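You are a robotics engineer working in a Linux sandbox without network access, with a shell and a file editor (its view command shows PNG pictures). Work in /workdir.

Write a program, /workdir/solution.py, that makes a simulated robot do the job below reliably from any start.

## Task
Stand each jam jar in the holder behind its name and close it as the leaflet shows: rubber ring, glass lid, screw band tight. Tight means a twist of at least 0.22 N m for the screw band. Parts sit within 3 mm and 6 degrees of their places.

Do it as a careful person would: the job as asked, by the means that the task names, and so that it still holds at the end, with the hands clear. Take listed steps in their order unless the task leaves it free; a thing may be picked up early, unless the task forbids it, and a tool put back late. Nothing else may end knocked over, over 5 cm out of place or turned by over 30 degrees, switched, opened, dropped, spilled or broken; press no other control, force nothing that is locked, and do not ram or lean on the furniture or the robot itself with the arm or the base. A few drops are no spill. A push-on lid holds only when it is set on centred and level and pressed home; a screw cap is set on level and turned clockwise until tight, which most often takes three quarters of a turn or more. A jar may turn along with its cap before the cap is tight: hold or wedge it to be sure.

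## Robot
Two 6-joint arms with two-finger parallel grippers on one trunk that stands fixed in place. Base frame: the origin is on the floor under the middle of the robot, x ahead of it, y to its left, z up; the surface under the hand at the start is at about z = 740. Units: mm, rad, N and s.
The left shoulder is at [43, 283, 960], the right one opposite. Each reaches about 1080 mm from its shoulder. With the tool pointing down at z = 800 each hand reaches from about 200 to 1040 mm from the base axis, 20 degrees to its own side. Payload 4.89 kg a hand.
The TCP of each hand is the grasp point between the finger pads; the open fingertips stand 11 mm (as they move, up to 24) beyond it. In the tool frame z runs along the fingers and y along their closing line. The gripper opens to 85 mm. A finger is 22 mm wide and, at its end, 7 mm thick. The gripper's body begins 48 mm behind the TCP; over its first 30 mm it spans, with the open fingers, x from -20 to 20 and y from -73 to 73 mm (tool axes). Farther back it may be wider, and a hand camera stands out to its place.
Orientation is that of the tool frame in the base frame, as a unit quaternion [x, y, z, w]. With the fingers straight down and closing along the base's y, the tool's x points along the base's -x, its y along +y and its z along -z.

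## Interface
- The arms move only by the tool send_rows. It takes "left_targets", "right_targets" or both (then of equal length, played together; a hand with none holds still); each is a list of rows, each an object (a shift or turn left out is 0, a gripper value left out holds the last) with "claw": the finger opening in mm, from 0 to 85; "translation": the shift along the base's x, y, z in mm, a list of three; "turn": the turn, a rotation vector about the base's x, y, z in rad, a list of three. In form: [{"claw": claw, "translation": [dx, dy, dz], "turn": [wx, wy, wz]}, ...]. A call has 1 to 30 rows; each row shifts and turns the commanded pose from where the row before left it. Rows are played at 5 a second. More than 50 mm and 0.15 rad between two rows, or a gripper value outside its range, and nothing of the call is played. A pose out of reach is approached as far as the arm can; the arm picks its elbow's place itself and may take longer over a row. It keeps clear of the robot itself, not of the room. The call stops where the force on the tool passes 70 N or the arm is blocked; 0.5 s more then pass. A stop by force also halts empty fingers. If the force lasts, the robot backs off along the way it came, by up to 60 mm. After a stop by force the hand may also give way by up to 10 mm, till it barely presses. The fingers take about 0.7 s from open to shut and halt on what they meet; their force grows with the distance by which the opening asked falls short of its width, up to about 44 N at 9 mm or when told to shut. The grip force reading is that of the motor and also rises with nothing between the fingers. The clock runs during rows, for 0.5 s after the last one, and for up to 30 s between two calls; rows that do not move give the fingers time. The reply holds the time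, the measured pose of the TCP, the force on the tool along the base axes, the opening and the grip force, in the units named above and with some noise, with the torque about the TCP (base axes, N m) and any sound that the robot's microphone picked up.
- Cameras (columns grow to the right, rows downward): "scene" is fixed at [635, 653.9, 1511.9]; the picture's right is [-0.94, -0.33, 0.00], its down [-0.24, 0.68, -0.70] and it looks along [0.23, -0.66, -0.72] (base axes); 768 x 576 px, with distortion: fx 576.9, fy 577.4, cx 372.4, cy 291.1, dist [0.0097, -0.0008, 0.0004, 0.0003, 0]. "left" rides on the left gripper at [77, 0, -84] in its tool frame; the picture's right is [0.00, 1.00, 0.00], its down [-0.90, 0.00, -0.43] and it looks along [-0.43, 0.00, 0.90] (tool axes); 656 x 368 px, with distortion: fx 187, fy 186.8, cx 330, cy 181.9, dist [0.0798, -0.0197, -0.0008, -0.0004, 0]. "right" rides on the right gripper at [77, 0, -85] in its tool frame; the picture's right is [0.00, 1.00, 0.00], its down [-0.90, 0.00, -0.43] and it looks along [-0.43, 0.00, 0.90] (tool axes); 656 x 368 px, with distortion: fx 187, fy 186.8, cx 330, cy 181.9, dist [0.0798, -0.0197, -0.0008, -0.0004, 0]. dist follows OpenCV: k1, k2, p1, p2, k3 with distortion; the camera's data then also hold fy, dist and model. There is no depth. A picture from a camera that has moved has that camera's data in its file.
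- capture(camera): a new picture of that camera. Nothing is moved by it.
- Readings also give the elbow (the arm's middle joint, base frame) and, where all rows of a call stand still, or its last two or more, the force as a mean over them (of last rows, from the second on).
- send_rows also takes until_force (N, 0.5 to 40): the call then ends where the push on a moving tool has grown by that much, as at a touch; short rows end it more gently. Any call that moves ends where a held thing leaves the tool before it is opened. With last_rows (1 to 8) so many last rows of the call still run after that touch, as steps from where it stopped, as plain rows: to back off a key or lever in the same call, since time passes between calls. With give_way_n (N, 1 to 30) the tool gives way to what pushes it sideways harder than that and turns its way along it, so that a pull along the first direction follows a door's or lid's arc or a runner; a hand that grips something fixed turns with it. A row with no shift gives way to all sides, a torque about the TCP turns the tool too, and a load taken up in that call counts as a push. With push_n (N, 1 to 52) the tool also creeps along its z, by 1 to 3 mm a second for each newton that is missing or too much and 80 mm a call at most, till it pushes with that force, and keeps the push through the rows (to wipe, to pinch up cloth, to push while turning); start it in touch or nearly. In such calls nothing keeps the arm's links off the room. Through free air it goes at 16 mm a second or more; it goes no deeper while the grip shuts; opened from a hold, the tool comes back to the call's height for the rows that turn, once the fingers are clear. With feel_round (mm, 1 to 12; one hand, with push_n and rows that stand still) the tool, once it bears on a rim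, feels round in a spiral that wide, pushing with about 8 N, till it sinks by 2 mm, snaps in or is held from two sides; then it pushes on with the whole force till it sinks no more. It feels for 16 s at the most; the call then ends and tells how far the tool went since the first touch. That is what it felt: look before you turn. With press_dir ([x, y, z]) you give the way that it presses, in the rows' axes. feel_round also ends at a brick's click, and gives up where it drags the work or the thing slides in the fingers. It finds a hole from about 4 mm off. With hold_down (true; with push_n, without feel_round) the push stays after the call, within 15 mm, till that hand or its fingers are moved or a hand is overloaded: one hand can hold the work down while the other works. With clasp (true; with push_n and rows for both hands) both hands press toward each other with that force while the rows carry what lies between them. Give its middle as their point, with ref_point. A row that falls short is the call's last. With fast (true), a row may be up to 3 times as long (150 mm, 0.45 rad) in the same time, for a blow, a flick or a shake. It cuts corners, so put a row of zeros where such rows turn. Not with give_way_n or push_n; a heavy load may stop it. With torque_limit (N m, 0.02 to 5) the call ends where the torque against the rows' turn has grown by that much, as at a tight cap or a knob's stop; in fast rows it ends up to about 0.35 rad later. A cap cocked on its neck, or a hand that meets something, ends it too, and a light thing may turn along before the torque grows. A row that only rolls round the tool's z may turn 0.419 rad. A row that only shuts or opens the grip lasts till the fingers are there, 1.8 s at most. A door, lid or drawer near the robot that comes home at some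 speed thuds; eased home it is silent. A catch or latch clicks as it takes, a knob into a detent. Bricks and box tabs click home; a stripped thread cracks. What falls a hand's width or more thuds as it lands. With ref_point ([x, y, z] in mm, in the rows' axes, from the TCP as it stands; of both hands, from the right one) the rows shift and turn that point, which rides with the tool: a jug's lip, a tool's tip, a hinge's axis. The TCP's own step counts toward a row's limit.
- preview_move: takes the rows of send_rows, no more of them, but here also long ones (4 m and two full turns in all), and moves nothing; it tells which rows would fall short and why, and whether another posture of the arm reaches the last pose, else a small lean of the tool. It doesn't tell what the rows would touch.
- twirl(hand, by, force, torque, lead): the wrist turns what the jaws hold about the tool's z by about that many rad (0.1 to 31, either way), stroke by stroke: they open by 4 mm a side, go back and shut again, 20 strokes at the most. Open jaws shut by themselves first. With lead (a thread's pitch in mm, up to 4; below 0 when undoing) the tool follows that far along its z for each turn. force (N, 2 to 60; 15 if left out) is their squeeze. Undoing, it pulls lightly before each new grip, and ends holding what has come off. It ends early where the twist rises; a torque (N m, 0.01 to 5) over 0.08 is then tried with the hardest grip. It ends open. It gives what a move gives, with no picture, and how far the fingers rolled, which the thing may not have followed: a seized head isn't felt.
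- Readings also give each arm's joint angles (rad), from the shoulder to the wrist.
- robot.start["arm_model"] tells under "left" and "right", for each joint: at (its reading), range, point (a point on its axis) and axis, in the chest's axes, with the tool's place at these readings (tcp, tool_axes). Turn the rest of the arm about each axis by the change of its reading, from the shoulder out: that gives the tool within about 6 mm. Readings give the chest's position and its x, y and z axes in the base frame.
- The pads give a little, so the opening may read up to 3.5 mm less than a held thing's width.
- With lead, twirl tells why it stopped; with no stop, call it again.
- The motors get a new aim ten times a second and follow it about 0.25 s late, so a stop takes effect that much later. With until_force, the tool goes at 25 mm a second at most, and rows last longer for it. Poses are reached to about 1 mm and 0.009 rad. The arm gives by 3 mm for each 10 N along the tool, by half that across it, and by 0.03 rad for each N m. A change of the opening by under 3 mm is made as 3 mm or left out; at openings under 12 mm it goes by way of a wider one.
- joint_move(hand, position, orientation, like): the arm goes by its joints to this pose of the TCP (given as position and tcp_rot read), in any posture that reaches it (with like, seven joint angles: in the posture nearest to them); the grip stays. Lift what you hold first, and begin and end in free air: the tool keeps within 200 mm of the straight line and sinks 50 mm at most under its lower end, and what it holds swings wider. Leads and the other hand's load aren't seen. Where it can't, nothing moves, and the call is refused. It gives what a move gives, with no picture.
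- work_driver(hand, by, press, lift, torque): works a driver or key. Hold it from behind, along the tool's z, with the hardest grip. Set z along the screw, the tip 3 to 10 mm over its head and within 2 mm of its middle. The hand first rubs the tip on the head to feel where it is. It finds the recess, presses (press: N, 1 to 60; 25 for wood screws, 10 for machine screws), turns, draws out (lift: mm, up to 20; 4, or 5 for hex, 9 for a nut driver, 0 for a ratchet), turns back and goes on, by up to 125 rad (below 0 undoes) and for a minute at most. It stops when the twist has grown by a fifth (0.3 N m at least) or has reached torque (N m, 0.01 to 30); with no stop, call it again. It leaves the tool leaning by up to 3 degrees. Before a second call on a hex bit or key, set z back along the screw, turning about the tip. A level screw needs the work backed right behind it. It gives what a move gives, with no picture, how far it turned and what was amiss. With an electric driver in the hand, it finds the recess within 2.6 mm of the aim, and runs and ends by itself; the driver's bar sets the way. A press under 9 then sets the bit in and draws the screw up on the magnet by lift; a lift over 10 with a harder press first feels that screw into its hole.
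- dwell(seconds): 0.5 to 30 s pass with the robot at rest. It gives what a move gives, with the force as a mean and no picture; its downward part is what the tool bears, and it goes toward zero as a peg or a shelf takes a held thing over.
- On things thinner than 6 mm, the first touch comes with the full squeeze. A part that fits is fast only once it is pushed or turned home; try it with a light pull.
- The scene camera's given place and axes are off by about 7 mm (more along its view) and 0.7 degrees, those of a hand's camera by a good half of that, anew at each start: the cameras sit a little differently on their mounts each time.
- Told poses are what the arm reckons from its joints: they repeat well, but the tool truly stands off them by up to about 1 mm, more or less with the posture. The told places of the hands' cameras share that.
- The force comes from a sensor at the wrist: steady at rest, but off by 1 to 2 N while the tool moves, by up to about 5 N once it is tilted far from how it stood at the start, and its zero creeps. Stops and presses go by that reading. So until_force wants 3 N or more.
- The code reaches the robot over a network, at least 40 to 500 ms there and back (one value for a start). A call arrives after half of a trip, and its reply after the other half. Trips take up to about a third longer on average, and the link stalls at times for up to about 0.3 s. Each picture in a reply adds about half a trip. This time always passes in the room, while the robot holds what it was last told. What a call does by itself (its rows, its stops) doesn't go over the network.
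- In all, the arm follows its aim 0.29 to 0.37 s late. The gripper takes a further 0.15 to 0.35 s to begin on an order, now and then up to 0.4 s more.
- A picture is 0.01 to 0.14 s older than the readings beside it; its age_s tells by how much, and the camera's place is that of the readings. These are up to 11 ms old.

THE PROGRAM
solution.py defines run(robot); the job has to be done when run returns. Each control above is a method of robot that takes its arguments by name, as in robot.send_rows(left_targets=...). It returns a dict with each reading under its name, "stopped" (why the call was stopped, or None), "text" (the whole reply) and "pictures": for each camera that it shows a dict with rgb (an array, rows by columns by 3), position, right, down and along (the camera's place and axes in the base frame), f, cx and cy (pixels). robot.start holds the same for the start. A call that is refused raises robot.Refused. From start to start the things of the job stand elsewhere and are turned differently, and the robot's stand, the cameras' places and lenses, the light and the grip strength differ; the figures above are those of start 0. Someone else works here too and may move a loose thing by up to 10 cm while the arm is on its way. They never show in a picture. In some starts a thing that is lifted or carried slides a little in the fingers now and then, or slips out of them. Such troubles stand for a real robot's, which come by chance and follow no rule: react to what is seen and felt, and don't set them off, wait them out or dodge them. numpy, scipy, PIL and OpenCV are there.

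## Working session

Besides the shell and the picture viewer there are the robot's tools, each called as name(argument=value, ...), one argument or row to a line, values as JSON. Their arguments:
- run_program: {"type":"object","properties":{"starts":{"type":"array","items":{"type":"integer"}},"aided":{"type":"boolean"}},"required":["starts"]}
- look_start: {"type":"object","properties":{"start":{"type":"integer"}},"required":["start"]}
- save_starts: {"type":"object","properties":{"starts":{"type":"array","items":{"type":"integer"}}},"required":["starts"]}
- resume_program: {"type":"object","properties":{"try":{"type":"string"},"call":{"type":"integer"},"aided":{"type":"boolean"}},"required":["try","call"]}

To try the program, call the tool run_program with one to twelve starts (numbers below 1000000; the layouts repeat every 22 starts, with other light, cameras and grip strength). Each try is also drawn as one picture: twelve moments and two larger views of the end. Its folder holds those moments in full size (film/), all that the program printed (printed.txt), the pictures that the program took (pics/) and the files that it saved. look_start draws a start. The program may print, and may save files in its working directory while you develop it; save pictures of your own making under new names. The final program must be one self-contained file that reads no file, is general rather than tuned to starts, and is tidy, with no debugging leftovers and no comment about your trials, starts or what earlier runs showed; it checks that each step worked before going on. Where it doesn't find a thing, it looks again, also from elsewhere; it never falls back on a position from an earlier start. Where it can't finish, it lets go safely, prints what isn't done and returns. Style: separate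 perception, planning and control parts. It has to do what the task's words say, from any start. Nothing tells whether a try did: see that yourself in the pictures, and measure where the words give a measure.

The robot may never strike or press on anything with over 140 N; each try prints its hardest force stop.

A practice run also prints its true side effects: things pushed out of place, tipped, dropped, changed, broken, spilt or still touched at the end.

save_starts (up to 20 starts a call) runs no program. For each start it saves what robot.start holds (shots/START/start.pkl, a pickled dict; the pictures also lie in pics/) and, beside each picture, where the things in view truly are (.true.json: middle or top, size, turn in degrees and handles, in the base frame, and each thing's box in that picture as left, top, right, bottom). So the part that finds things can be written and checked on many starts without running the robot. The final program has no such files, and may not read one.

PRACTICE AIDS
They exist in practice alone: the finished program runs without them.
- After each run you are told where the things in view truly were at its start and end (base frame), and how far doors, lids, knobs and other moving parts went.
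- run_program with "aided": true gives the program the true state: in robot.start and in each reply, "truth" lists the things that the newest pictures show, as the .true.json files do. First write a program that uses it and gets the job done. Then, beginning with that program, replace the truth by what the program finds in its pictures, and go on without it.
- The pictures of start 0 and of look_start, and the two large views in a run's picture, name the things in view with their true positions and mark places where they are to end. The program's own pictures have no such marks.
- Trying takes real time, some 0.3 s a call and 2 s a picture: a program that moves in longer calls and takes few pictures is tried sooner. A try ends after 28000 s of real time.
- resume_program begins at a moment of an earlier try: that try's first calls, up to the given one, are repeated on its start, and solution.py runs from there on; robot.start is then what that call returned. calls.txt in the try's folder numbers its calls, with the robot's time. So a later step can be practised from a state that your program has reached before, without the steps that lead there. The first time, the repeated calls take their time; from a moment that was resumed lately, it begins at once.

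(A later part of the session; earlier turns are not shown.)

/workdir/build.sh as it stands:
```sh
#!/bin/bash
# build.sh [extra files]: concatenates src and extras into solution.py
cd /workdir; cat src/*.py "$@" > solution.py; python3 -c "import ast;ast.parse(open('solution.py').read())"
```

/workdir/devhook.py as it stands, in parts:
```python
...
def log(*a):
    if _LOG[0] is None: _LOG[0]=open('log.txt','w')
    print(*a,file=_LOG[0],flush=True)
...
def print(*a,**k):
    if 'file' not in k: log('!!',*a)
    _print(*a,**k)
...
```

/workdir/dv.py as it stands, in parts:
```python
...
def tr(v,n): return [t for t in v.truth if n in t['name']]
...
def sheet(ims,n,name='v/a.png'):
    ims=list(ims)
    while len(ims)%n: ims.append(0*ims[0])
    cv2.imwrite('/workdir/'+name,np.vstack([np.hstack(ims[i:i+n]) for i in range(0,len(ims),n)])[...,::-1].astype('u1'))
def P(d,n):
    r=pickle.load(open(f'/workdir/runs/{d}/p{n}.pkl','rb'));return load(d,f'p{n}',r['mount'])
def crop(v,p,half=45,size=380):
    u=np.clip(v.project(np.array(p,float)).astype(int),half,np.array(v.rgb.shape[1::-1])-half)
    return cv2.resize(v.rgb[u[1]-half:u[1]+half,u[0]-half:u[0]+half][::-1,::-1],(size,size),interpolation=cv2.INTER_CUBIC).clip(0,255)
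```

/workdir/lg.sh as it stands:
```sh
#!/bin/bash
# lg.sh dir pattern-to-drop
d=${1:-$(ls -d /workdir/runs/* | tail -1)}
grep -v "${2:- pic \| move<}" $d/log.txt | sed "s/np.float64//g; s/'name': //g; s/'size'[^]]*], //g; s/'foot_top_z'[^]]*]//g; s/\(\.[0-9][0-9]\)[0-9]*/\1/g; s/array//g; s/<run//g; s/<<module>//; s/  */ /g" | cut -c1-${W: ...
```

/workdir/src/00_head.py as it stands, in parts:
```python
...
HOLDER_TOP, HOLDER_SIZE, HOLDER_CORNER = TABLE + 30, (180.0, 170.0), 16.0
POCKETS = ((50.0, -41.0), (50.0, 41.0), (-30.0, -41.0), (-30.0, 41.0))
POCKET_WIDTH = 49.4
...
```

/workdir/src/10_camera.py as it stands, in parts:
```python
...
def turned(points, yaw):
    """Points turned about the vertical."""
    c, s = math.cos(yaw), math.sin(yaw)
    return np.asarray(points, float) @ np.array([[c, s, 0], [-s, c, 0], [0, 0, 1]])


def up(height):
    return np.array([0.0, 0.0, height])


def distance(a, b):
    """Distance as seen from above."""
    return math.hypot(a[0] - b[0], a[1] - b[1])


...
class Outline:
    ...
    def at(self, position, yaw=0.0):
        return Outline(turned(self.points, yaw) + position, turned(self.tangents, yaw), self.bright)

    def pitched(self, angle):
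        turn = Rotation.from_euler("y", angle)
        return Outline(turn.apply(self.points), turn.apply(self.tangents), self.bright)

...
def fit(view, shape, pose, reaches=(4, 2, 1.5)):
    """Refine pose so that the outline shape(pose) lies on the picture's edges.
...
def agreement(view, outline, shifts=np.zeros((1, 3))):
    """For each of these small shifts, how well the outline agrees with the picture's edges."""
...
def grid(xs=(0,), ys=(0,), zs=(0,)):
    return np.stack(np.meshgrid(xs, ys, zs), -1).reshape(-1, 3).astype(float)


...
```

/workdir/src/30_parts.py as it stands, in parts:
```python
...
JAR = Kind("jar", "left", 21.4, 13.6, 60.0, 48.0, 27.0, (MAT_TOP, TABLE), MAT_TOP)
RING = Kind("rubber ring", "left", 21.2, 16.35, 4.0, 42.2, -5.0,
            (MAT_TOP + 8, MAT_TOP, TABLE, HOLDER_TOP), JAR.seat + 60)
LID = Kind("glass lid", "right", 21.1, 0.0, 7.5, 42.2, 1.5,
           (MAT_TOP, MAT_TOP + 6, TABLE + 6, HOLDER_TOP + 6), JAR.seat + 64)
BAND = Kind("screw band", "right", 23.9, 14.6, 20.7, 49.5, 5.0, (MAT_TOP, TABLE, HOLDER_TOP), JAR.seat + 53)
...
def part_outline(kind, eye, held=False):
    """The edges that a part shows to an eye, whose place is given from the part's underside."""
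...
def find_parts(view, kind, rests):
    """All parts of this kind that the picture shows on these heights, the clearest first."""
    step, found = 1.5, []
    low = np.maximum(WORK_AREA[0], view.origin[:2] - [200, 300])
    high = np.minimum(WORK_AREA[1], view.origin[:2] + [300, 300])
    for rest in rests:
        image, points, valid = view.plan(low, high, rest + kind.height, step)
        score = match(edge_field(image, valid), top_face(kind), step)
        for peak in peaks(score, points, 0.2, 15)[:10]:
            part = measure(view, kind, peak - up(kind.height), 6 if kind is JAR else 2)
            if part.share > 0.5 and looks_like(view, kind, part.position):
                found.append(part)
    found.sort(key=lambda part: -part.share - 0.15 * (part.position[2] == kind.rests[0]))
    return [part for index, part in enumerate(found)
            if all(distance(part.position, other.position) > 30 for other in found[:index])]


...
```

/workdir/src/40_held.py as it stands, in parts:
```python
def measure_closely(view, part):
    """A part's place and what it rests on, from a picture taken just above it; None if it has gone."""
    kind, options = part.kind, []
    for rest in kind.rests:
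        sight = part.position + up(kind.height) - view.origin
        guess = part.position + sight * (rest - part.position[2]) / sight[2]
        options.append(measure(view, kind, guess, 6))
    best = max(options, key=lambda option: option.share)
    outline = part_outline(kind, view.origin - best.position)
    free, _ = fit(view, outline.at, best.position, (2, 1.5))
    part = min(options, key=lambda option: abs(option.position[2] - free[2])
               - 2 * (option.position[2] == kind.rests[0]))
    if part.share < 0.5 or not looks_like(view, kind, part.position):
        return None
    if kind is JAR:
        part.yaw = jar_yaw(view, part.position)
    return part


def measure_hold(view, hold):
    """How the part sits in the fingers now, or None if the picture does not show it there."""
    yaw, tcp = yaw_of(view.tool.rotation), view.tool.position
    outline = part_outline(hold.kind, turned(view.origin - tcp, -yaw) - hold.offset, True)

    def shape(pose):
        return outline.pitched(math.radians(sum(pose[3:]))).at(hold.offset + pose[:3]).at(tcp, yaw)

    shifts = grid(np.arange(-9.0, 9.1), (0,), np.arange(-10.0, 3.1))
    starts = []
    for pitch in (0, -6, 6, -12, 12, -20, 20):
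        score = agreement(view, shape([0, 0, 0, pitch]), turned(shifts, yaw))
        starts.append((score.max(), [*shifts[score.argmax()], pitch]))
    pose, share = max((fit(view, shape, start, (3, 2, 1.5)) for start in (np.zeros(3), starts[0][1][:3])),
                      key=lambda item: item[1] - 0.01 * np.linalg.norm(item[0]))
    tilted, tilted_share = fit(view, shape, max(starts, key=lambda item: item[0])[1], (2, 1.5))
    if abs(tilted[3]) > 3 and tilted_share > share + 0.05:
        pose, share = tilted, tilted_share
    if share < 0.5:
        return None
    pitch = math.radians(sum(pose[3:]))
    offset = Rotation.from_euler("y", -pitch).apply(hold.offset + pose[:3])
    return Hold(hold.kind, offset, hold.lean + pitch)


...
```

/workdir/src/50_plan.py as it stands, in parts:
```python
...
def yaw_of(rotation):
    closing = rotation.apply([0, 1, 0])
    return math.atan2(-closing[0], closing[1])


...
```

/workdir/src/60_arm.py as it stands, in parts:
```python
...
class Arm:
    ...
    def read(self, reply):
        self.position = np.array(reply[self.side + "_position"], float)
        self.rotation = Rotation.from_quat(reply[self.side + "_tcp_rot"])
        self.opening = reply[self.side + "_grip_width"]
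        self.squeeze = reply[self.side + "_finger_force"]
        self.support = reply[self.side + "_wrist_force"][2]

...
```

resume_program(
  try="021_start1",
  call=175,
  aided=true,
)

```text
start 1: the program ran to its end; ended at 1132 s after 437 calls; force stops 0; side effects: none; picture: runs/024_start1/film.png
truly, at the start (base frame, mm): marble jar holder middle [906.0, 11.0, 755.0], turned -89.0 degrees; strawberry jam jar middle [935.0, 239.0, 783.0], turned -86.0 degrees; apricot jam jar middle [942.0, 159.0, 783.0], turned -86.0 degrees; plum jam jar middle [923.0, 398.0, 783.0], turned -86.0 degrees; gooseberry jam jar middle [929.0, 318.0, 783.0], turned -86.0 degrees; rubber ring middle [841.0, 392.0, 762.0], turned -86.0 degrees; rubber ring middle [848.0, 312.0, 762.0], turned -86.0 degrees; rubber ring middle [854.0, 232.0, 762.0], turned -86.0 degrees; rubber ring middle [860.0, 153.0, 762.0], turned -86.0 degrees; glass lid middle [795.0, -175.0, 753.0], turned -74.0 degrees; glass lid middle [816.0, -252.0, 753.0], turned -74.0 degrees; glass lid middle [838.0, -329.0, 753.0], turned -74.0 degrees; glass lid middle [860.0, -406.0, 753.0], turned -74.0 degrees; screw band middle [874.0, -153.0, 762.0], turned -164.0 degrees; screw band middle [895.0, -230.0, 762.0], turned -164.0 degrees; screw band middle [917.0, -307.0, 762.0], turned -164.0 degrees
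truly, at the end (base frame, mm): marble jar holder middle [699.0, -4.0, 755.0], turned -90.0 degrees; strawberry jam jar middle [749.0, 37.0, 783.0], turned -90.0 degrees; apricot jam jar middle [750.0, -45.0, 783.0], turned -88.0 degrees; plum jam jar middle [669.0, 37.0, 783.0], turned -90.0 degrees; gooseberry jam jar middle [670.0, -45.0, 783.0], turned -87.0 degrees; rubber ring middle [749.0, -45.0, 814.0], turned -84.0 degrees; rubber ring middle [669.0, 38.0, 814.0], turned -87.0 degrees; rubber ring middle [669.0, -45.0, 814.0], turned -82.0 degrees; rubber ring middle [749.0, 37.0, 814.0], turned -84.0 degrees; glass lid middle [795.0, -175.0, 753.0], turned -74.0 degrees; glass lid middle [749.0, 37.0, 817.0], turned -73.0 degrees; glass lid middle [750.0, -45.0, 817.0], turned -74.0 degrees; glass lid middle [669.0, -45.0, 817.0], turned -75.0 degrees; screw band middle [670.0, -45.0, 815.0], turned 121.0 degrees; screw band middle [749.0, 37.0, 815.0], turned 119.0 degrees; screw band middle [750.0, -45.0, 815.0], turned 122.0 degrees
Setback: a glass lid did not go down to its seat.
Setback: a glass lid did not go down to its seat.
Setback: a glass lid cannot be taken where it was seen.
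Setback: a glass lid cannot be taken where it was seen.
Setback: a glass lid did not go down to its seat.
Setback: a glass lid cannot be taken where it was seen.
```

```bash
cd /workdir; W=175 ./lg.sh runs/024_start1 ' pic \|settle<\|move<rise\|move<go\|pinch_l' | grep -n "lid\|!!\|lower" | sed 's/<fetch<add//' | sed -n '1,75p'
```

```text
56: = find_parts glass lid [ 838. -329. 752.]1.00 [ 817. -252. 752.]1.00 [ 795. -175. 752.]1.00 [ 860. -406. 752.]0.85 [1015. -512. 752.]0.51 [ 986. -558. 776.]0.56 [ 882. -553. 
58: = measure_closely glass lid [ 837.9 -328.7 752. ] sh 1.00 yaw 0 | true-est [ 0.1 -0.3 0. ] tilt 0 yaw -74.0 glass
63: = measure_hold glass lid off [ -0.05 0.13 -23.99] d [-0.15 0.13 0.31] lean 0.0 dl 0.0 | true-est [ 0.25 -0.23 -0.21] tilt 0 yaw -74.0 glass
66:#150 t574.9 r move<hover<lay_lid [749.7, -44.3, 862.1] [0.0, 0.3, 0.0] F [0.3, -0.3, -0.1] Mz 0.0 w 42.0 23.8 
67:#152 t578.7 r press<sink<lower [750.0, -44.4, 840.1] [0.0, 0.3, 0.0] F [0.1, -0.7, 1.1] Mz -0.01 w 42.0 23.5 
68:#153 t580.8 r press<sink<lower [750.0, -44.3, 840.0] [0.0, 0.2, 0.0] F [-0.6, -1.1, 5.5] Mz 0.01 w 42.0 23.3 
70: = measure glass lid [749.88 -44.28 816. ] sh 0.94 yaw 0 | true-est [0.12 0.28 0. ] tilt 0 yaw -74.0 glass
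71: = find_parts glass lid [ 817. -252. 752.]1.00 [ 795. -175. 752.]1.00 [ 860. -406. 752.]0.88 [1015. -512. 752.]0.52 [ 987. -559. 776.]0.61 [ 876. -544. 758.]0.52
73: = measure_closely glass lid [ 816.44 -251.74 752. ] sh 0.96 yaw 0 | true-est [-0.44 -0.26 0. ] tilt 0 yaw -74.0 glass
78: = measure_hold glass lid off [ -0.74 0.11 -23.42] d [-0.18 0.11 0.58] lean 0.0 dl 0.0 | true-est [-0.16 -0.81 -0.68] tilt 0 yaw -74.0 glass
81:#172 t611.3 r move<hover<lay_lid [749.5, 37.3, 862.5] [0.0, 0.2, 0.2] F [0.0, -0.5, 0.3] Mz 0.0 w 42.0 23.3 
82:#174 t615.1 r press<sink<lower [749.7, 37.0, 842.2] [0.0, 0.0, -0.2] F [0.0, -1.0, 0.8] Mz 0.0 w 42.0 23.5 
83:#175 t617.2 r press<sink<lower [749.9, 37.2, 839.5] [0.0, -0.1, -0.2] F [-0.3, -1.0, 3.9] Mz 0.02 w 42.0 23.1 
84:#176 t619.3 r press<sink<lower [749.9, 37.2, 839.5] [0.0, -0.1, -0.2] F [0.0, -1.3, 3.6] Mz 0.02 w 42.0 22.9 
86: = measure glass lid [749.45 37.09 816. ] sh 0.95 yaw 0 | true-est [ 0.55 -0.09 0. ] tilt 0 yaw -75.0 glass
87: = find_parts glass lid [ 795. -175. 752.]1.00 [ 860. -406. 752.]0.82 [ 987. -559. 776.]0.65 [ 877. -527. 776.]0.61
89: = measure_closely glass lid [ 794.85 -174.54 752. ] sh 1.00 yaw 0 | true-est [ 0.15 -0.46 0. ] tilt 0 yaw -74.0 glass
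94: = measure_hold glass lid off [ -0.63 0.17 -23.55] d [-0.28 0.17 0.55] lean 0.0 dl 0.0 | true-est [ 0.63 -0.17 -0.65] tilt 0 yaw -74.0 glass
95: = measure_hold glass lid off [ -1.03 0.07 -30.42] d [-0.4 -0.1 -6.87] lean 0.0 dl 0.0 | true-est [ 0.23 -0.07 6.62] tilt 0 yaw -74.0 glass
97:#195 t649.3 r move<hover<lay_lid [670.4, -45.5, 861.9] [0.0, -0.2, -0.2] F [0.3, -1.1, -0.1] Mz 0.01 w 42.0 23.9 
98:#202 t659.0 r press<sink<lower [670.1, -44.8, 846.4] [0.0, -0.2, -0.3] F [0.7, -0.8, 0.5] Mz 0.01 w 42.0 23.8 
99:#203 t661.1 r press<sink<lower [670.0, -45.0, 839.7] [0.0, -0.1, -0.2] F [0.0, -1.8, 3.4] Mz 0.04 w 42.0 23.4 
100:!! Setback: a glass lid did not go down to its seat.
101: = measure_hold glass lid off [ 2.16 0.18 -33.99] d [ 3.19 0.11 -3.57] lean 0.0 dl 0.0 | true-est [-2.16 -0.18 10.29] tilt 0 yaw -74.0 glass
104: = find_parts glass lid [ 795. -175. 752.]1.00 [ 860. -406. 752.]0.88 [ 878. -550. 752.]0.58 [ 967. -538. 746.]0.54 [ 997. -490. 776.]0.52
106: = measure_closely glass lid [ 859.55 -405.61 752. ] sh 0.98 yaw 0 | true-est [ 0.45 -0.39 0. ] tilt 0 yaw -74.0 glass
111: = measure_hold glass lid off [ -0.73 0.13 -23.35] d [-0.28 0.13 0.35] lean 0.0 dl 0.0 | true-est [ 0.03 0.07 -0.55] tilt 0 yaw -74.0 glass
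112: = measure_hold glass lid off [ -0.83 0.26 -23.49] d [-0.1 0.13 -0.14] lean 0.0 dl 0.0 | true-est [ 0.13 -0.66 -0.61] tilt 0 yaw -75.0 glass
114:#226 t702.3 r move<hover<lay_lid [670.3, -45.6, 862.0] [0.0, 0.0, 0.0] F [0.9, -1.3, -0.2] Mz 0.01 w 42.0 23.9 
115:#233 t712.4 r press<sink<lower [670.5, -45.8, 841.0] [0.0, 0.0, 0.0] F [0.8, -1.3, -0.1] Mz 0.0 w 42.0 23.5 
116:#234 t714.5 r press<sink<lower [670.5, -45.7, 839.7] [0.0, 0.0, 0.0] F [0.0, -1.9, 3.0] Mz 0.0 w 42.0 23.8 
117:#235 t716.6 r press<sink<lower [670.5, -45.7, 839.7] [0.0, 0.0, 0.0] F [0.8, -1.8, 3.2] Mz -0.01 w 42.0 23.6 
119: = measure glass lid [670.26 -45.24 816. ] sh 0.95 yaw 0 | true-est [-0.26 -0.76 0. ] tilt 0 yaw -75.0 glass
120: = find_parts glass lid [ 795. -175. 752.]1.00 [1015. -513. 752.]0.56 [ 986. -559. 776.]0.65 [1040. -539. 746.]0.58 [ 879. -556. 746.]0.55
122: = measure_closely glass lid [ 794.84 -174.19 752. ] sh 0.98 yaw 0 | true-est [ 0.16 -0.81 0. ] tilt 0 yaw -75.0 glass
127: = measure_hold glass lid off [ -0.14 0.13 -23.66] d [0.11 0.13 0.64] lean 0.0 dl 0.0 | true-est [ 0.1 -0.06 -0.94] tilt 0 yaw -74.0 glass
128: = measure_hold glass lid off [ -7.17 0.36 -29.56] d [-7.03 0.22 -5.9 ] lean -9.8 dl -9.8 | true-est [ 7.17 -0.78 5.86] tilt 1 yaw -60.0 glass
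130:#254 t747.0 r move<hover<lay_lid [676.1, 36.8, 861.9] [-0.2, 9.9, -0.1] F [0.8, -0.7, 0.0] Mz -0.01 w 42.0 23.6 
131:#256 t750.4 r press<sink<lower [676.2, 36.8, 848.3] [-0.2, 9.9, -0.1] F [0.3, -0.9, 0.4] Mz -0.02 w 42.0 23.4 
132:#257 t752.4 r press<sink<lower [676.7, 37.2, 844.2] [-0.2, 9.9, -0.1] F [-0.9, -1.3, 2.9] Mz -0.03 w 42.0 23.8 
133:#258 t754.5 r press<sink<lower [676.7, 37.4, 842.9] [-0.2, 9.8, -0.0] F [-0.8, -0.9, 4.5] Mz -0.03 w 42.0 23.7 
134:#259 t756.6 r press<sink<lower [677.0, 37.5, 842.8] [-0.2, 9.8, -0.1] F [-0.3, -0.9, 5.0] Mz -0.02 w 42.0 23.3 
135:!! Setback: a glass lid did not go down to its seat.
136: = measure_hold glass lid off [ -0.54 0.03 -23.9 ] d [ 6.63 -0.33 5.66] lean -1.6 dl 8.2 | true-est [-3.46 -0.53 0.1 ] tilt 9 yaw -60.0 glass
139: = find_parts glass lid [ 795. -175. 752.]1.00 [ 997. -490. 776.]0.58 [ 881. -545. 758.]0.52 [ 987. -558. 776.]0.51
142:!! Setback: a glass lid cannot be taken where it was seen.
144: = find_parts glass lid [ 795. -175. 752.]1.00 [ 964. -531. 752.]0.64 [1010. -506. 758.]0.55 [ 986. -558. 776.]0.54
147:!! Setback: a glass lid cannot be taken where it was seen.
149: = find_parts glass lid [ 795. -174. 752.]1.00 [ 877. -548. 752.]0.56
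151: = measure_closely glass lid [ 794.83 -174.36 752. ] sh 0.96 yaw 0 | true-est [ 0.17 -0.64 0. ] tilt 0 yaw -74.0 glass
156: = measure_hold glass lid off [ -0.8 0.13 -23.86] d [-0.24 0.13 0.64] lean 0.0 dl 0.0 | true-est [ 0.1 -0.42 -0.24] tilt 0 yaw -74.0 glass
157: = measure_hold glass lid off [ -7.23 0.21 -29.16] d [-6.43 0.08 -5.31] lean -8.4 dl -8.4 | true-est [ 6.93 -0.1 4.36] tilt 0 yaw -89.0 glass
159:#295 t820.5 r move<hover<lay_lid [676.2, 37.9, 862.7] [0.1, 8.0, 0.0] F [0.9, -0.4, 0.4] Mz -0.01 w 42.4 23.9 
160:#303 t831.5 r press<sink<lower [675.8, 37.9, 844.0] [0.1, 8.1, 0.0] F [-0.3, -0.6, 2.3] Mz -0.01 w 42.4 24.0 
161:#304 t833.6 r press<sink<lower [676.4, 37.8, 842.4] [0.1, 8.0, 0.0] F [-0.6, -1.7, 3.6] Mz -0.01 w 42.4 23.5 
162:#305 t835.6 r press<sink<lower [676.3, 37.8, 842.3] [0.1, 8.0, 0.0] F [-0.3, -1.0, 3.4] Mz 0.0 w 42.4 23.5 
163:!! Setback: a glass lid did not go down to its seat.
164: = measure_hold glass lid off [ -2.34 -0.01 -26.75] d [ 4.89 -0.22 2.42] lean -8.4 dl 0.0 | true-est [-0.96 0.22 2.45] tilt 7 yaw -89.0 glass
167: = find_parts glass lid [ 795. -175. 752.]1.00 [1039. -538. 746.]0.56 [ 883. -554. 746.]0.52
170:!! Setback: a glass lid cannot be taken where it was seen.
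180: = measure glass lid [749.8 -44.06 816. ] sh 0.96 yaw 0 | true-est [0.2 0.06 0. ] tilt 0 yaw -74.0 glass
204: = measure glass lid [749.48 37.28 816. ] sh 0.96 yaw 0 | true-est [ 0.52 -0.28 0. ] tilt 0 yaw -75.0 glass
228: = measure glass lid [670.08 -45.41 816. ] sh 0.95 yaw 0 | true-est [-0.08 -0.59 0. ] tilt 0 yaw -75.0 glass
```

```bash
cd /workdir; grep -B1 "measure_hold glass\|measure_hold screw" runs/024_start1/log.txt | grep " pic " | cut -c1-60 | awk '{print $1,$4}' | tr '\n' ' '; W=165 ./lg.sh runs/024_start1 ' pic \|settle<\|move<rise\|move<go\|pinch_l' | sed -n '171,200p' | sed 's/<fetch<add//'
```

```text
#146 look<still_holds<check_hold #168 look<still_holds<check_hold #191 look<still_holds<check_hold #194 look<look_into<lay_lid #204 look<still_holds<put_back #222 look<still_holds<check_hold #225 look<look_into<lay_lid #250 look<still_holds<check_hold #253 look<look_into<lay_lid #260 look<still_holds<put_back #291 look<still_holds<check_hold #294 look<look_into<lay_lid #306 look<still_holds<put_back #330 look<still_holds<check_hold #333 look<look_into<screw_band #368 look<still_holds<check_hold #371 look<look_into<screw_band #405 look<still_holds<check_hold #408 look<look_into<screw_band #318 t859.6 r grip<free_hands<fill [964.9, -529.0, 806.8] [0.1, -0.1, -0.0] F [0.5, -0.9, 0.6] Mz -0.01 w 85.1 0.5 
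 = find_parts screw band [ 917. -307. 752.]1.00 [ 896. -230. 752.]1.00 [ 874. -153. 752.]1.00 [ 939. -384. 752.]0.98
 = measure_closely screw band [ 916.98 -306.75 752. ] sh 1.00 yaw 0 | true-est [ 0.02 -0.25 0. ] tilt 0 yaw -164.0 screw
#325 t871.0 r move [916.9, -306.8, 812.1] [0.1, -0.1, -0.1] F [0.4, -0.9, 0.5] Mz 0.0 w 64.0 0.0 
#327 t874.5 r feel [917.0, -307.0, 778.1] [0.1, 0.2, 0.3] F [0.6, -0.9, 0.5] Mz 0.01 w 64.0 0.0 
#328 t876.4 r grip [917.0, -307.0, 778.3] [0.1, 0.2, 0.3] F [0.5, -0.8, 0.9] Mz 0.0 w 48.8 23.4 
#329 t878.1 r move [916.8, -306.7, 802.4] [0.1, 0.2, 0.3] F [0.4, -0.7, 0.1] Mz -0.02 w 48.8 23.7 
 = measure_hold screw band off [ -0.3 0.26 -25.96] d [-0.28 0.26 0.34] lean 0.0 dl 0.0 | true-est [ 0.5 -0.56 0.56] tilt 0 yaw -165.0 screw
 = measure_hold screw band off [ -0.2 0.2 -26.09] d [ 0.1 -0.06 -0.13] lean 0.0 dl 0.0 | true-est [ 0.5 -0.5 0.69] tilt 0 yaw -165.0 screw
 = measure glass lid [749.8 -44.06 816. ] sh 0.96 yaw 0 | true-est [0.2 0.06 0. ] tilt 0 yaw -74.0 glass
#334 t888.8 r move<hover<screw_band [749.8, -44.3, 863.2] [114.2, -0.2, -0.4] F [0.8, -1.0, 0.6] Mz 0.01 w 48.8 23.5 
#337 t893.4 r press<sink<screw_band [749.7, -44.3, 846.6] [114.7, -0.1, 0.1] F [0.2, -1.0, 0.8] Mz 0.02 w 48.8 23.7 
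#338 t895.5 r press<sink<screw_band [750.0, -44.3, 841.0] [114.7, -0.1, 0.1] F [0.3, -0.9, 0.6] Mz 0.01 w 48.8 23.5 
#339 t897.5 r press<sink<screw_band [749.9, -44.4, 835.4] [114.7, -0.0, 0.2] F [0.2, -1.0, 3.4] Mz 0.02 w 48.8 23.1 
#340 t899.6 r press<sink<screw_band [749.8, -44.3, 835.5] [114.7, -0.0, 0.2] F [0.4, -1.0, 3.8] Mz 0.03 w 48.8 23.9 
#341 t906.5 r screw<screw_band<add [749.5, -44.9, 833.5] [-114.7, 0.1, 0.2] F [0.5, -1.5, 4.4] Mz 0.04 w 48.8 23.4 
#342 t908.2 r grip<release<screw_band [748.9, -43.9, 832.7] [-114.7, 0.1, 0.1] F [0.3, -1.1, 0.6] Mz 0.02 w 61.2 0.0 
#346 t919.3 r grip<screw_band<add [749.6, -44.7, 833.6] [114.7, 0.2, -0.4] F [0.0, -0.6, 0.7] Mz -0.01 w 50.4 25.0 
#347 t926.2 r screw<screw_band<add [749.5, -45.1, 831.6] [-114.7, 0.1, -0.4] F [0.8, -2.3, 3.8] Mz 0.04 w 50.4 24.4 
#348 t927.9 r grip<release<screw_band [749.8, -44.3, 830.1] [-114.7, 0.1, -0.5] F [0.4, -0.8, 1.2] Mz -0.01 w 60.4 0.1 
#351 t937.8 r grip<screw_band<add [749.7, -44.6, 830.7] [114.9, -0.0, 0.2] F [-0.9, -1.7, 1.1] Mz 0.02 w 50.0 26.8 
#352 t941.5 r screw<screw_band<add [750.3, -44.8, 829.3] [14.4, -0.1, -0.0] F [0.6, -1.0, 0.7] Mz -0.03 w 49.2 24.5 stopped in row 15 (right hand): the torque grew b
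#353 t942.9 r screw<screw_band<add [750.7, -44.7, 828.9] [7.9, -0.3, -0.0] F [1.5, -1.1, 0.7] Mz -0.01 w 50.0 26.2 stopped in row 3 (right hand): the torque grew by 
#354 t944.6 r grip<release<screw_band [750.7, -44.7, 828.8] [8.0, -0.3, -0.0] F [0.5, -0.8, 0.5] Mz 0.0 w 61.2 0.1 
 = measure screw band [749.51 -44.52 805. ] sh 0.75 yaw 0 | true-est [ 0.49 -0.48 0. ] tilt 0 yaw 122.0 screw
 = find_parts screw band [ 896. -230. 752.]1.00 [ 874. -153. 752.]1.00 [ 939. -384. 752.]0.97
 = measure_closely screw band [ 895.66 -229.46 752. ] sh 1.00 yaw 0 | true-est [-0.66 -0.54 0. ] tilt 0 yaw -164.0 screw
#363 t957.8 r move [895.7, -229.8, 811.7] [0.2, 0.1, 0.0] F [0.4, -1.1, 0.0] Mz 0.0 w 64.0 0.1 
#365 t961.3 r feel [895.7, -230.0, 777.9] [0.2, 0.0, 0.0] F [0.5, -0.9, 1.0] Mz 0.02 w 64.0 0.1 
#366 t963.6 r grip [895.7, -230.0, 778.1] [-0.3, 0.0, 0.0] F [0.2, -1.1, 1.0] Mz 0.02 w 48.8 23.4 
```

```bash
cd /workdir; cat > t10.py <<'E'
from dv import *
ims=[]
for n in (146,149,194,225,253,294,330,333):
    v=P('024_start1',n)
    ims.append(crop(v,v.tool.position+[0,0,-18],65,380))
sheet(ims,4)
E
python3 t10.py; grep -n "#149 \|#150 " -A1 runs/024_start1/log.txt | cut -c1-170
```

```text
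181:#149 pic right look<look_into<lay_lid
182-  = measure_hold None
--
184:#150 t574.9 r move<hover<lay_lid [749.7, -44.3, 862.1] [0.0, 0.3, 0.0] F [0.3, -0.3, -0.1] Mz 0.0 w 42.0 23.8 
185-#151 t576.6 r move<settle<hover [750.1, -44.2, 848.1] [0.0, 0.3, 0.0] F [0.0, -0.6, 0.3] Mz 0.02 w 42.0 23.7 
```

View /workdir/v/a.png

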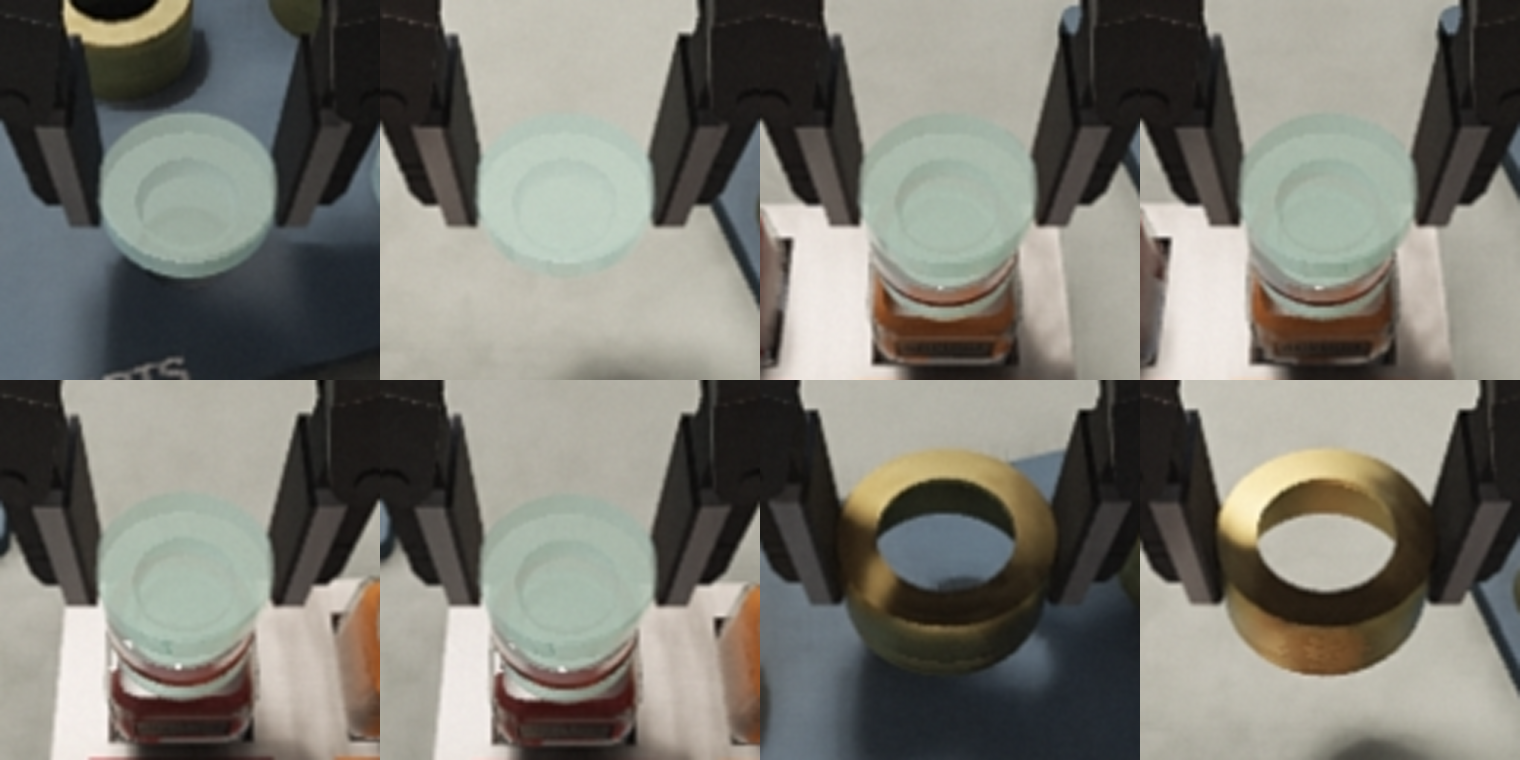

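```bash
cd /workdir; grep "torque grew" runs/024_start1/log.txt | cut -c1-330; grep -ci "sound\|crack\|click\|thud" runs/024_start1/log.txt; cat > t10.py <<'E'
from dv import *
ims=[]
import re
L=open('runs/024_start1/log.txt').read().split('\n')
ns=[(int(l.split()[0][1:]),l.split()[3]) for l in L if ' pic ' in l and 'look_into' in l]
for n,by in ns:
    if n<140: continue
    v=P('024_start1',n);p=min([(749.3,36.8),(750,-45),(669.8,36.4),(669.6,-45.5)],key=lambda p:distance(p,v.origin))
    print(n,by[-9:],end='; ');ims.append(crop(v,[*p,818],48,250))
sheet(ims,6)
E
python3 t10.py
```

```text
#352 t941.5 r screw<screw_band<add [750.3, -44.8, 829.3] [14.4, -0.1, -0.0] F [0.6, -1.0, 0.7] Mz -0.03 w 49.2 24.5 stopped in row 15 (right hand): the torque grew by the amount asked; the commanded pose is now the measured one
#353 t942.9 r screw<screw_band<add [750.7, -44.7, 828.9] [7.9, -0.3, -0.0] F [1.5, -1.1, 0.7] Mz -0.01 w 50.0 26.2 stopped in row 3 (right hand): the torque grew by the amount asked; the commanded pose is now the measured one
#389 t1027.0 r screw<screw_band<add [749.8, 37.3, 827.6] [15.7, -0.2, -0.1] F [0.4, -0.6, 1.6] Mz -0.02 w 48.8 24.2 stopped in row 14 (right hand): the torque grew by the amount asked; the commanded pose is now the measured one
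#390 t1028.2 r screw<screw_band<add [749.9, 37.3, 827.6] [12.2, -0.2, -0.1] F [-0.2, -0.9, 0.8] Mz -0.01 w 48.8 28.8 stopped in row 3 (right hand): the torque grew by the amount asked; the commanded pose is now the measured one
#431 t1121.3 r screw<screw_band<add [669.8, -45.3, 830.4] [16.1, -0.1, 0.1] F [-0.6, -1.2, 1.4] Mz -0.03 w 48.8 28.8 stopped in row 14 (right hand): the torque grew by the amount asked; the commanded pose is now the measured one
#432 t1122.6 r screw<screw_band<add [670.3, -45.1, 830.1] [12.4, -0.2, 0.1] F [0.7, -0.9, 0.9] Mz -0.08 w 49.2 29.9 stopped in row 3 (right hand): the torque grew by the amount asked; the commanded pose is now the measured one
0
149 o<lay_lid; 157 o<lay_lid; 171 o<lay_lid; 180 o<lay_lid; 194 o<lay_lid; 225 o<lay_lid; 239 o<lay_lid; 253 o<lay_lid; 294 o<lay_lid; 333 crew_band; 357 crew_band; 371 crew_band; 394 crew_band; 408 crew_band; 436 crew_band; 
```

View /workdir/v/a.png

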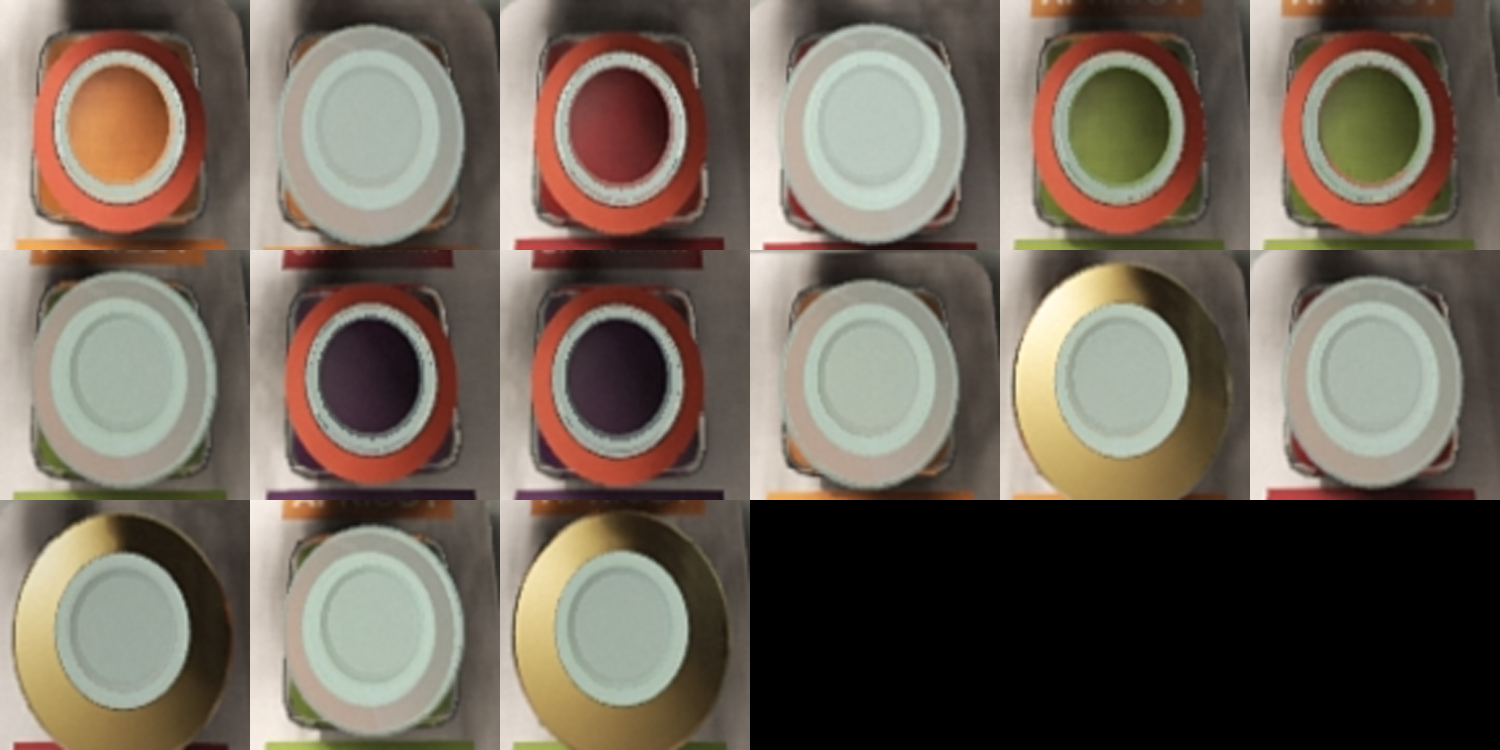

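```bash
cd /workdir; cat > t11.py <<'E'
from dv import *
import re
d=sys.argv[1]
L=open(f'runs/{d}/log.txt').read().split('\n')
for a,b in zip(L,L[1:]):
    if ' pic ' in a and '= measure_hold' in b:
        n=int(a.split()[0][1:]);v=P(d,n)
        k,t=min(((k,t) for k,w in ((JAR,'jam jar'),(RING,'ring'),(LID,'lid'),(BAND,'band')) for t in tr(v,w)),key=lambda kt:np.linalg.norm(np.array(kt[1]['centre'])-v.tool.position+up(20)))
        yaw=yaw_of(v.tool.rotation);tcp=v.tool.position
        off=turned(np.array(t['centre'])-up({JAR:31,RING:2,LID:1,BAND:10}[k])-tcp,-yaw)*[1,0,1]
        outline=part_outline(k,turned(v.origin-tcp,-yaw)-off,True)
        def shape(pose): return outline.pitched(math.radians(sum(pose[3:]))).at(off+pose[:3]).at(tcp,yaw)
        shifts=grid(np.arange(-9.0,9.1),(0,),np.arange(-10.0,3.1));starts=[]
        for pitch in (0,-6,6,-12,12,-20,20):
            score=agreement(v,shape([0,0,0,pitch]),turned(shifts,yaw));starts.append((score.max(),[*shifts[score.argmax()],pitch]))
        r=[fit(v,shape,s,(3,2,1.5)) for s in (np.zeros(3),starts[0][1][:3])]+[fit(v,shape,max(starts,key=lambda i:i[0])[1],(2,1.5))]
        print(n,k.name[-4:],t['tilt'],f'a0 {agreement(v,shape(np.zeros(3)),grid((-1,0,1),(0,),(-1,0,1))).max():.2f} best {max(starts,key=lambda i:i[0])[0]:.2f}',' | '.join(f'{p.round(1)} {s:.2f}' for p,s in r))
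E
python3 t11.py 024_start1
```

```text
16 ring 0 a0 0.87 best 0.87 [ 0.5 -0.1  0.2] 0.97 | [ 0.5 -0.1  0.2] 0.98 | [ 0.4 -0.1  0.3  0.1] 0.97
19 ring 0 a0 0.90 best 0.91 [ 0.8 -0.1  0. ] 0.83 | [ 0.8 -0.1  0. ] 0.84 | [ 1.2 -0.1 -0.6 -1.1] 0.85
56 ring 0 a0 0.86 best 0.88 [-0.5 -0.   0.2] 0.96 | [-0.6 -0.   0.2] 0.96 | [-0.1  0.  -0.3 -0.8] 0.95
59 ring 0 a0 0.91 best 0.91 [ 0.2 -0.1 -0.1] 0.81 | [ 0.2 -0.1 -0.1] 0.81 | [ 0.7 -0.1 -0.9 -1.4] 0.83
89 ring 0 a0 0.86 best 0.87 [-0.3 -0.1  0.7] 1.00 | [-0.3 -0.1  0.7] 1.00 | [-0.  -0.1  0.4 -0.6] 0.98
92 ring 0 a0 0.84 best 0.84 [ 0.4 -0.2 -0.5] 0.89 | [ 0.4 -0.2 -0.5] 0.88 | [ 0.8 -0.2 -1.  -0.8] 0.86
123 ring 0 a0 0.88 best 0.88 [ 0.6 -0.   0.3] 0.94 | [ 0.6 -0.   0.3] 0.94 | [ 0.7  0.   0.1 -0.2] 0.96
126 ring 0 a0 0.82 best 0.84 [-0.1 -0.2  0.2] 0.81 | [-0.1 -0.2  0.2] 0.83 | [ 0.8 -0.1 -0.9 -1.7] 0.82
146  lid 0 a0 0.96 best 0.96 [-0.2  0.1  0.2] 0.92 | [-0.2  0.1  0.2] 0.92 | [ 0.   0.1 -0.2 -0.8] 0.95
149  lid 0 a0 0.27 best 0.36 [ 0.5  0.2 -0.7] 0.23 | [3.1 0.2 1. ] 0.41 | [ 2.8  0.1 -0.2  5. ] 0.43
168  lid 0 a0 0.97 best 0.97 [0.2 0.1 0.7] 0.93 | [0.2 0.1 0.7] 0.93 | [ 0.2  0.1  0.6 -0.2] 0.96
171  lid 0 a0 0.32 best 0.38 [ 0.6  0.1 -2.4] 0.29 | [2.9 0.3 0.5] 0.36 | [ 2.5  0.1 -1.1  6.4] 0.41
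191  lid 0 a0 0.96 best 0.96 [-0.6  0.2  0.7] 0.96 | [-0.6  0.2  0.7] 0.95 | [-0.6  0.2  0.6 -0. ] 0.94
194  lid 0 a0 0.51 best 0.55 [-2.1  1.   2.1] 0.56 | [-0.3  0.1 -6.5] 0.58 | [ -3.6   0.8  -4.2 -30.3] 0.69
204  lid 0 a0 0.81 best 0.85 [-0.4  0.1  0.3] 0.91 | [-0.4  0.1  0.3] 0.91 | [-2.4  0.3  1.8 -4.1] 0.88
222  lid 0 a0 0.96 best 0.96 [-0.   0.1  0.6] 0.93 | [-0.   0.1  0.6] 0.93 | [-0.   0.1  0.6 -0. ] 0.96
225  lid 0 a0 0.53 best 0.57 [-1.5  0.7  1.8] 0.59 | [-0.   0.2  0.5] 0.62 | [ 1.1  0.  -1.8 -9.4] 0.61
250  lid 0 a0 0.97 best 0.97 [-0.1  0.1  0.9] 0.95 | [-0.1  0.1  0.9] 0.95 | [ 0.1  0.1  0.7 -0.5] 0.95
253  lid 1 a0 0.41 best 0.52 [-1.5  1.   0.9] 0.46 | [-0.1  0.1 -7.4] 0.54 | [ -1.8   0.2  -7.2 -12.5] 0.64
260  lid 9 a0 0.79 best 0.90 [ 1.4 -0.  -3. ] 0.79 | [ 1.4 -0.  -3. ] 0.79 | [0.1 0.  0.2 8.2] 0.94
291  lid 0 a0 0.95 best 0.95 [0.  0.1 0.2] 0.92 | [0.  0.1 0.2] 0.92 | [ 0.3  0.1 -0.1 -0.7] 0.94
294  lid 0 a0 0.46 best 0.56 [-1.2  0.8  1.1] 0.46 | [-0.4 -0.2 -6.3] 0.60 | [-2.6  0.1 -5.2 -8.8] 0.68
306  lid 7 a0 0.81 best 0.88 [ 1.  -0.  -2.4] 0.91 | [ 1.  -0.  -2.4] 0.91 | [-0.   0.1 -0.4  5.2] 0.92
330 band 0 a0 0.69 best 0.70 [-0.5  0.3 -0.6] 0.80 | [-0.5  0.3 -0.6] 0.79 | [-0.4  0.2 -0.6 -0.2] 0.76
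333 band 0 a0 0.78 best 0.78 [-0.5  0.2 -0.7] 0.75 | [-0.5  0.2 -0.7] 0.75 | [-0.3  0.2 -0.8 -0.6] 0.75
368 band 0 a0 0.74 best 0.74 [0.4 0.2 0.1] 0.78 | [0.4 0.2 0.1] 0.79 | [ 0.4  0.2  0.  -0.1] 0.77
371 band 0 a0 0.78 best 0.78 [-0.3  0.2 -0.6] 0.74 | [-0.3  0.2 -0.6] 0.75 | [-0.2  0.2 -0.7 -0.4] 0.75
405 band 0 a0 0.74 best 0.74 [-0.3  0.2  0.2] 0.79 | [-0.3  0.2  0.2] 0.79 | [-0.3  0.2  0.2 -0.1] 0.79
408 band 0 a0 0.61 best 0.61 [-1.   0.2 -0.2] 0.72 | [-1.   0.2 -0.2] 0.72 | [-0.8  0.1 -0.4 -0.3] 0.72
```

```bash
cd /workdir; python3 - <<'E'
def sub(f,a,b):
    s=open(f).read(); assert s.count(a)==1,(f,a,s.count(a)); open(f,'w').write(s.replace(a,b))
sub('src/00_head.py','POCKETS = ((50.0, -41.0), (50.0, 41.0), (-30.0, -41.0), (-30.0, 41.0))','POCKETS = ((-30.0, -41.0), (-30.0, 41.0), (50.0, -41.0), (50.0, 41.0))')
sub('src/40_held.py','''    if share < 0.5:
        return None
    pitch''','''    if share < (0.8 if hold.kind is LID else 0.6):
        return None
    pitch''')
sub('src/40_held.py','if part.share < 0.5 or not looks_like','if part.share < 0.6 or not looks_like')
sub('src/30_parts.py','if part.share > 0.5 and looks_like','if part.share > (0.55 if kind is JAR else 0.7) and looks_like')
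E
./build.sh devhook.py
```

```text
(no output)
```

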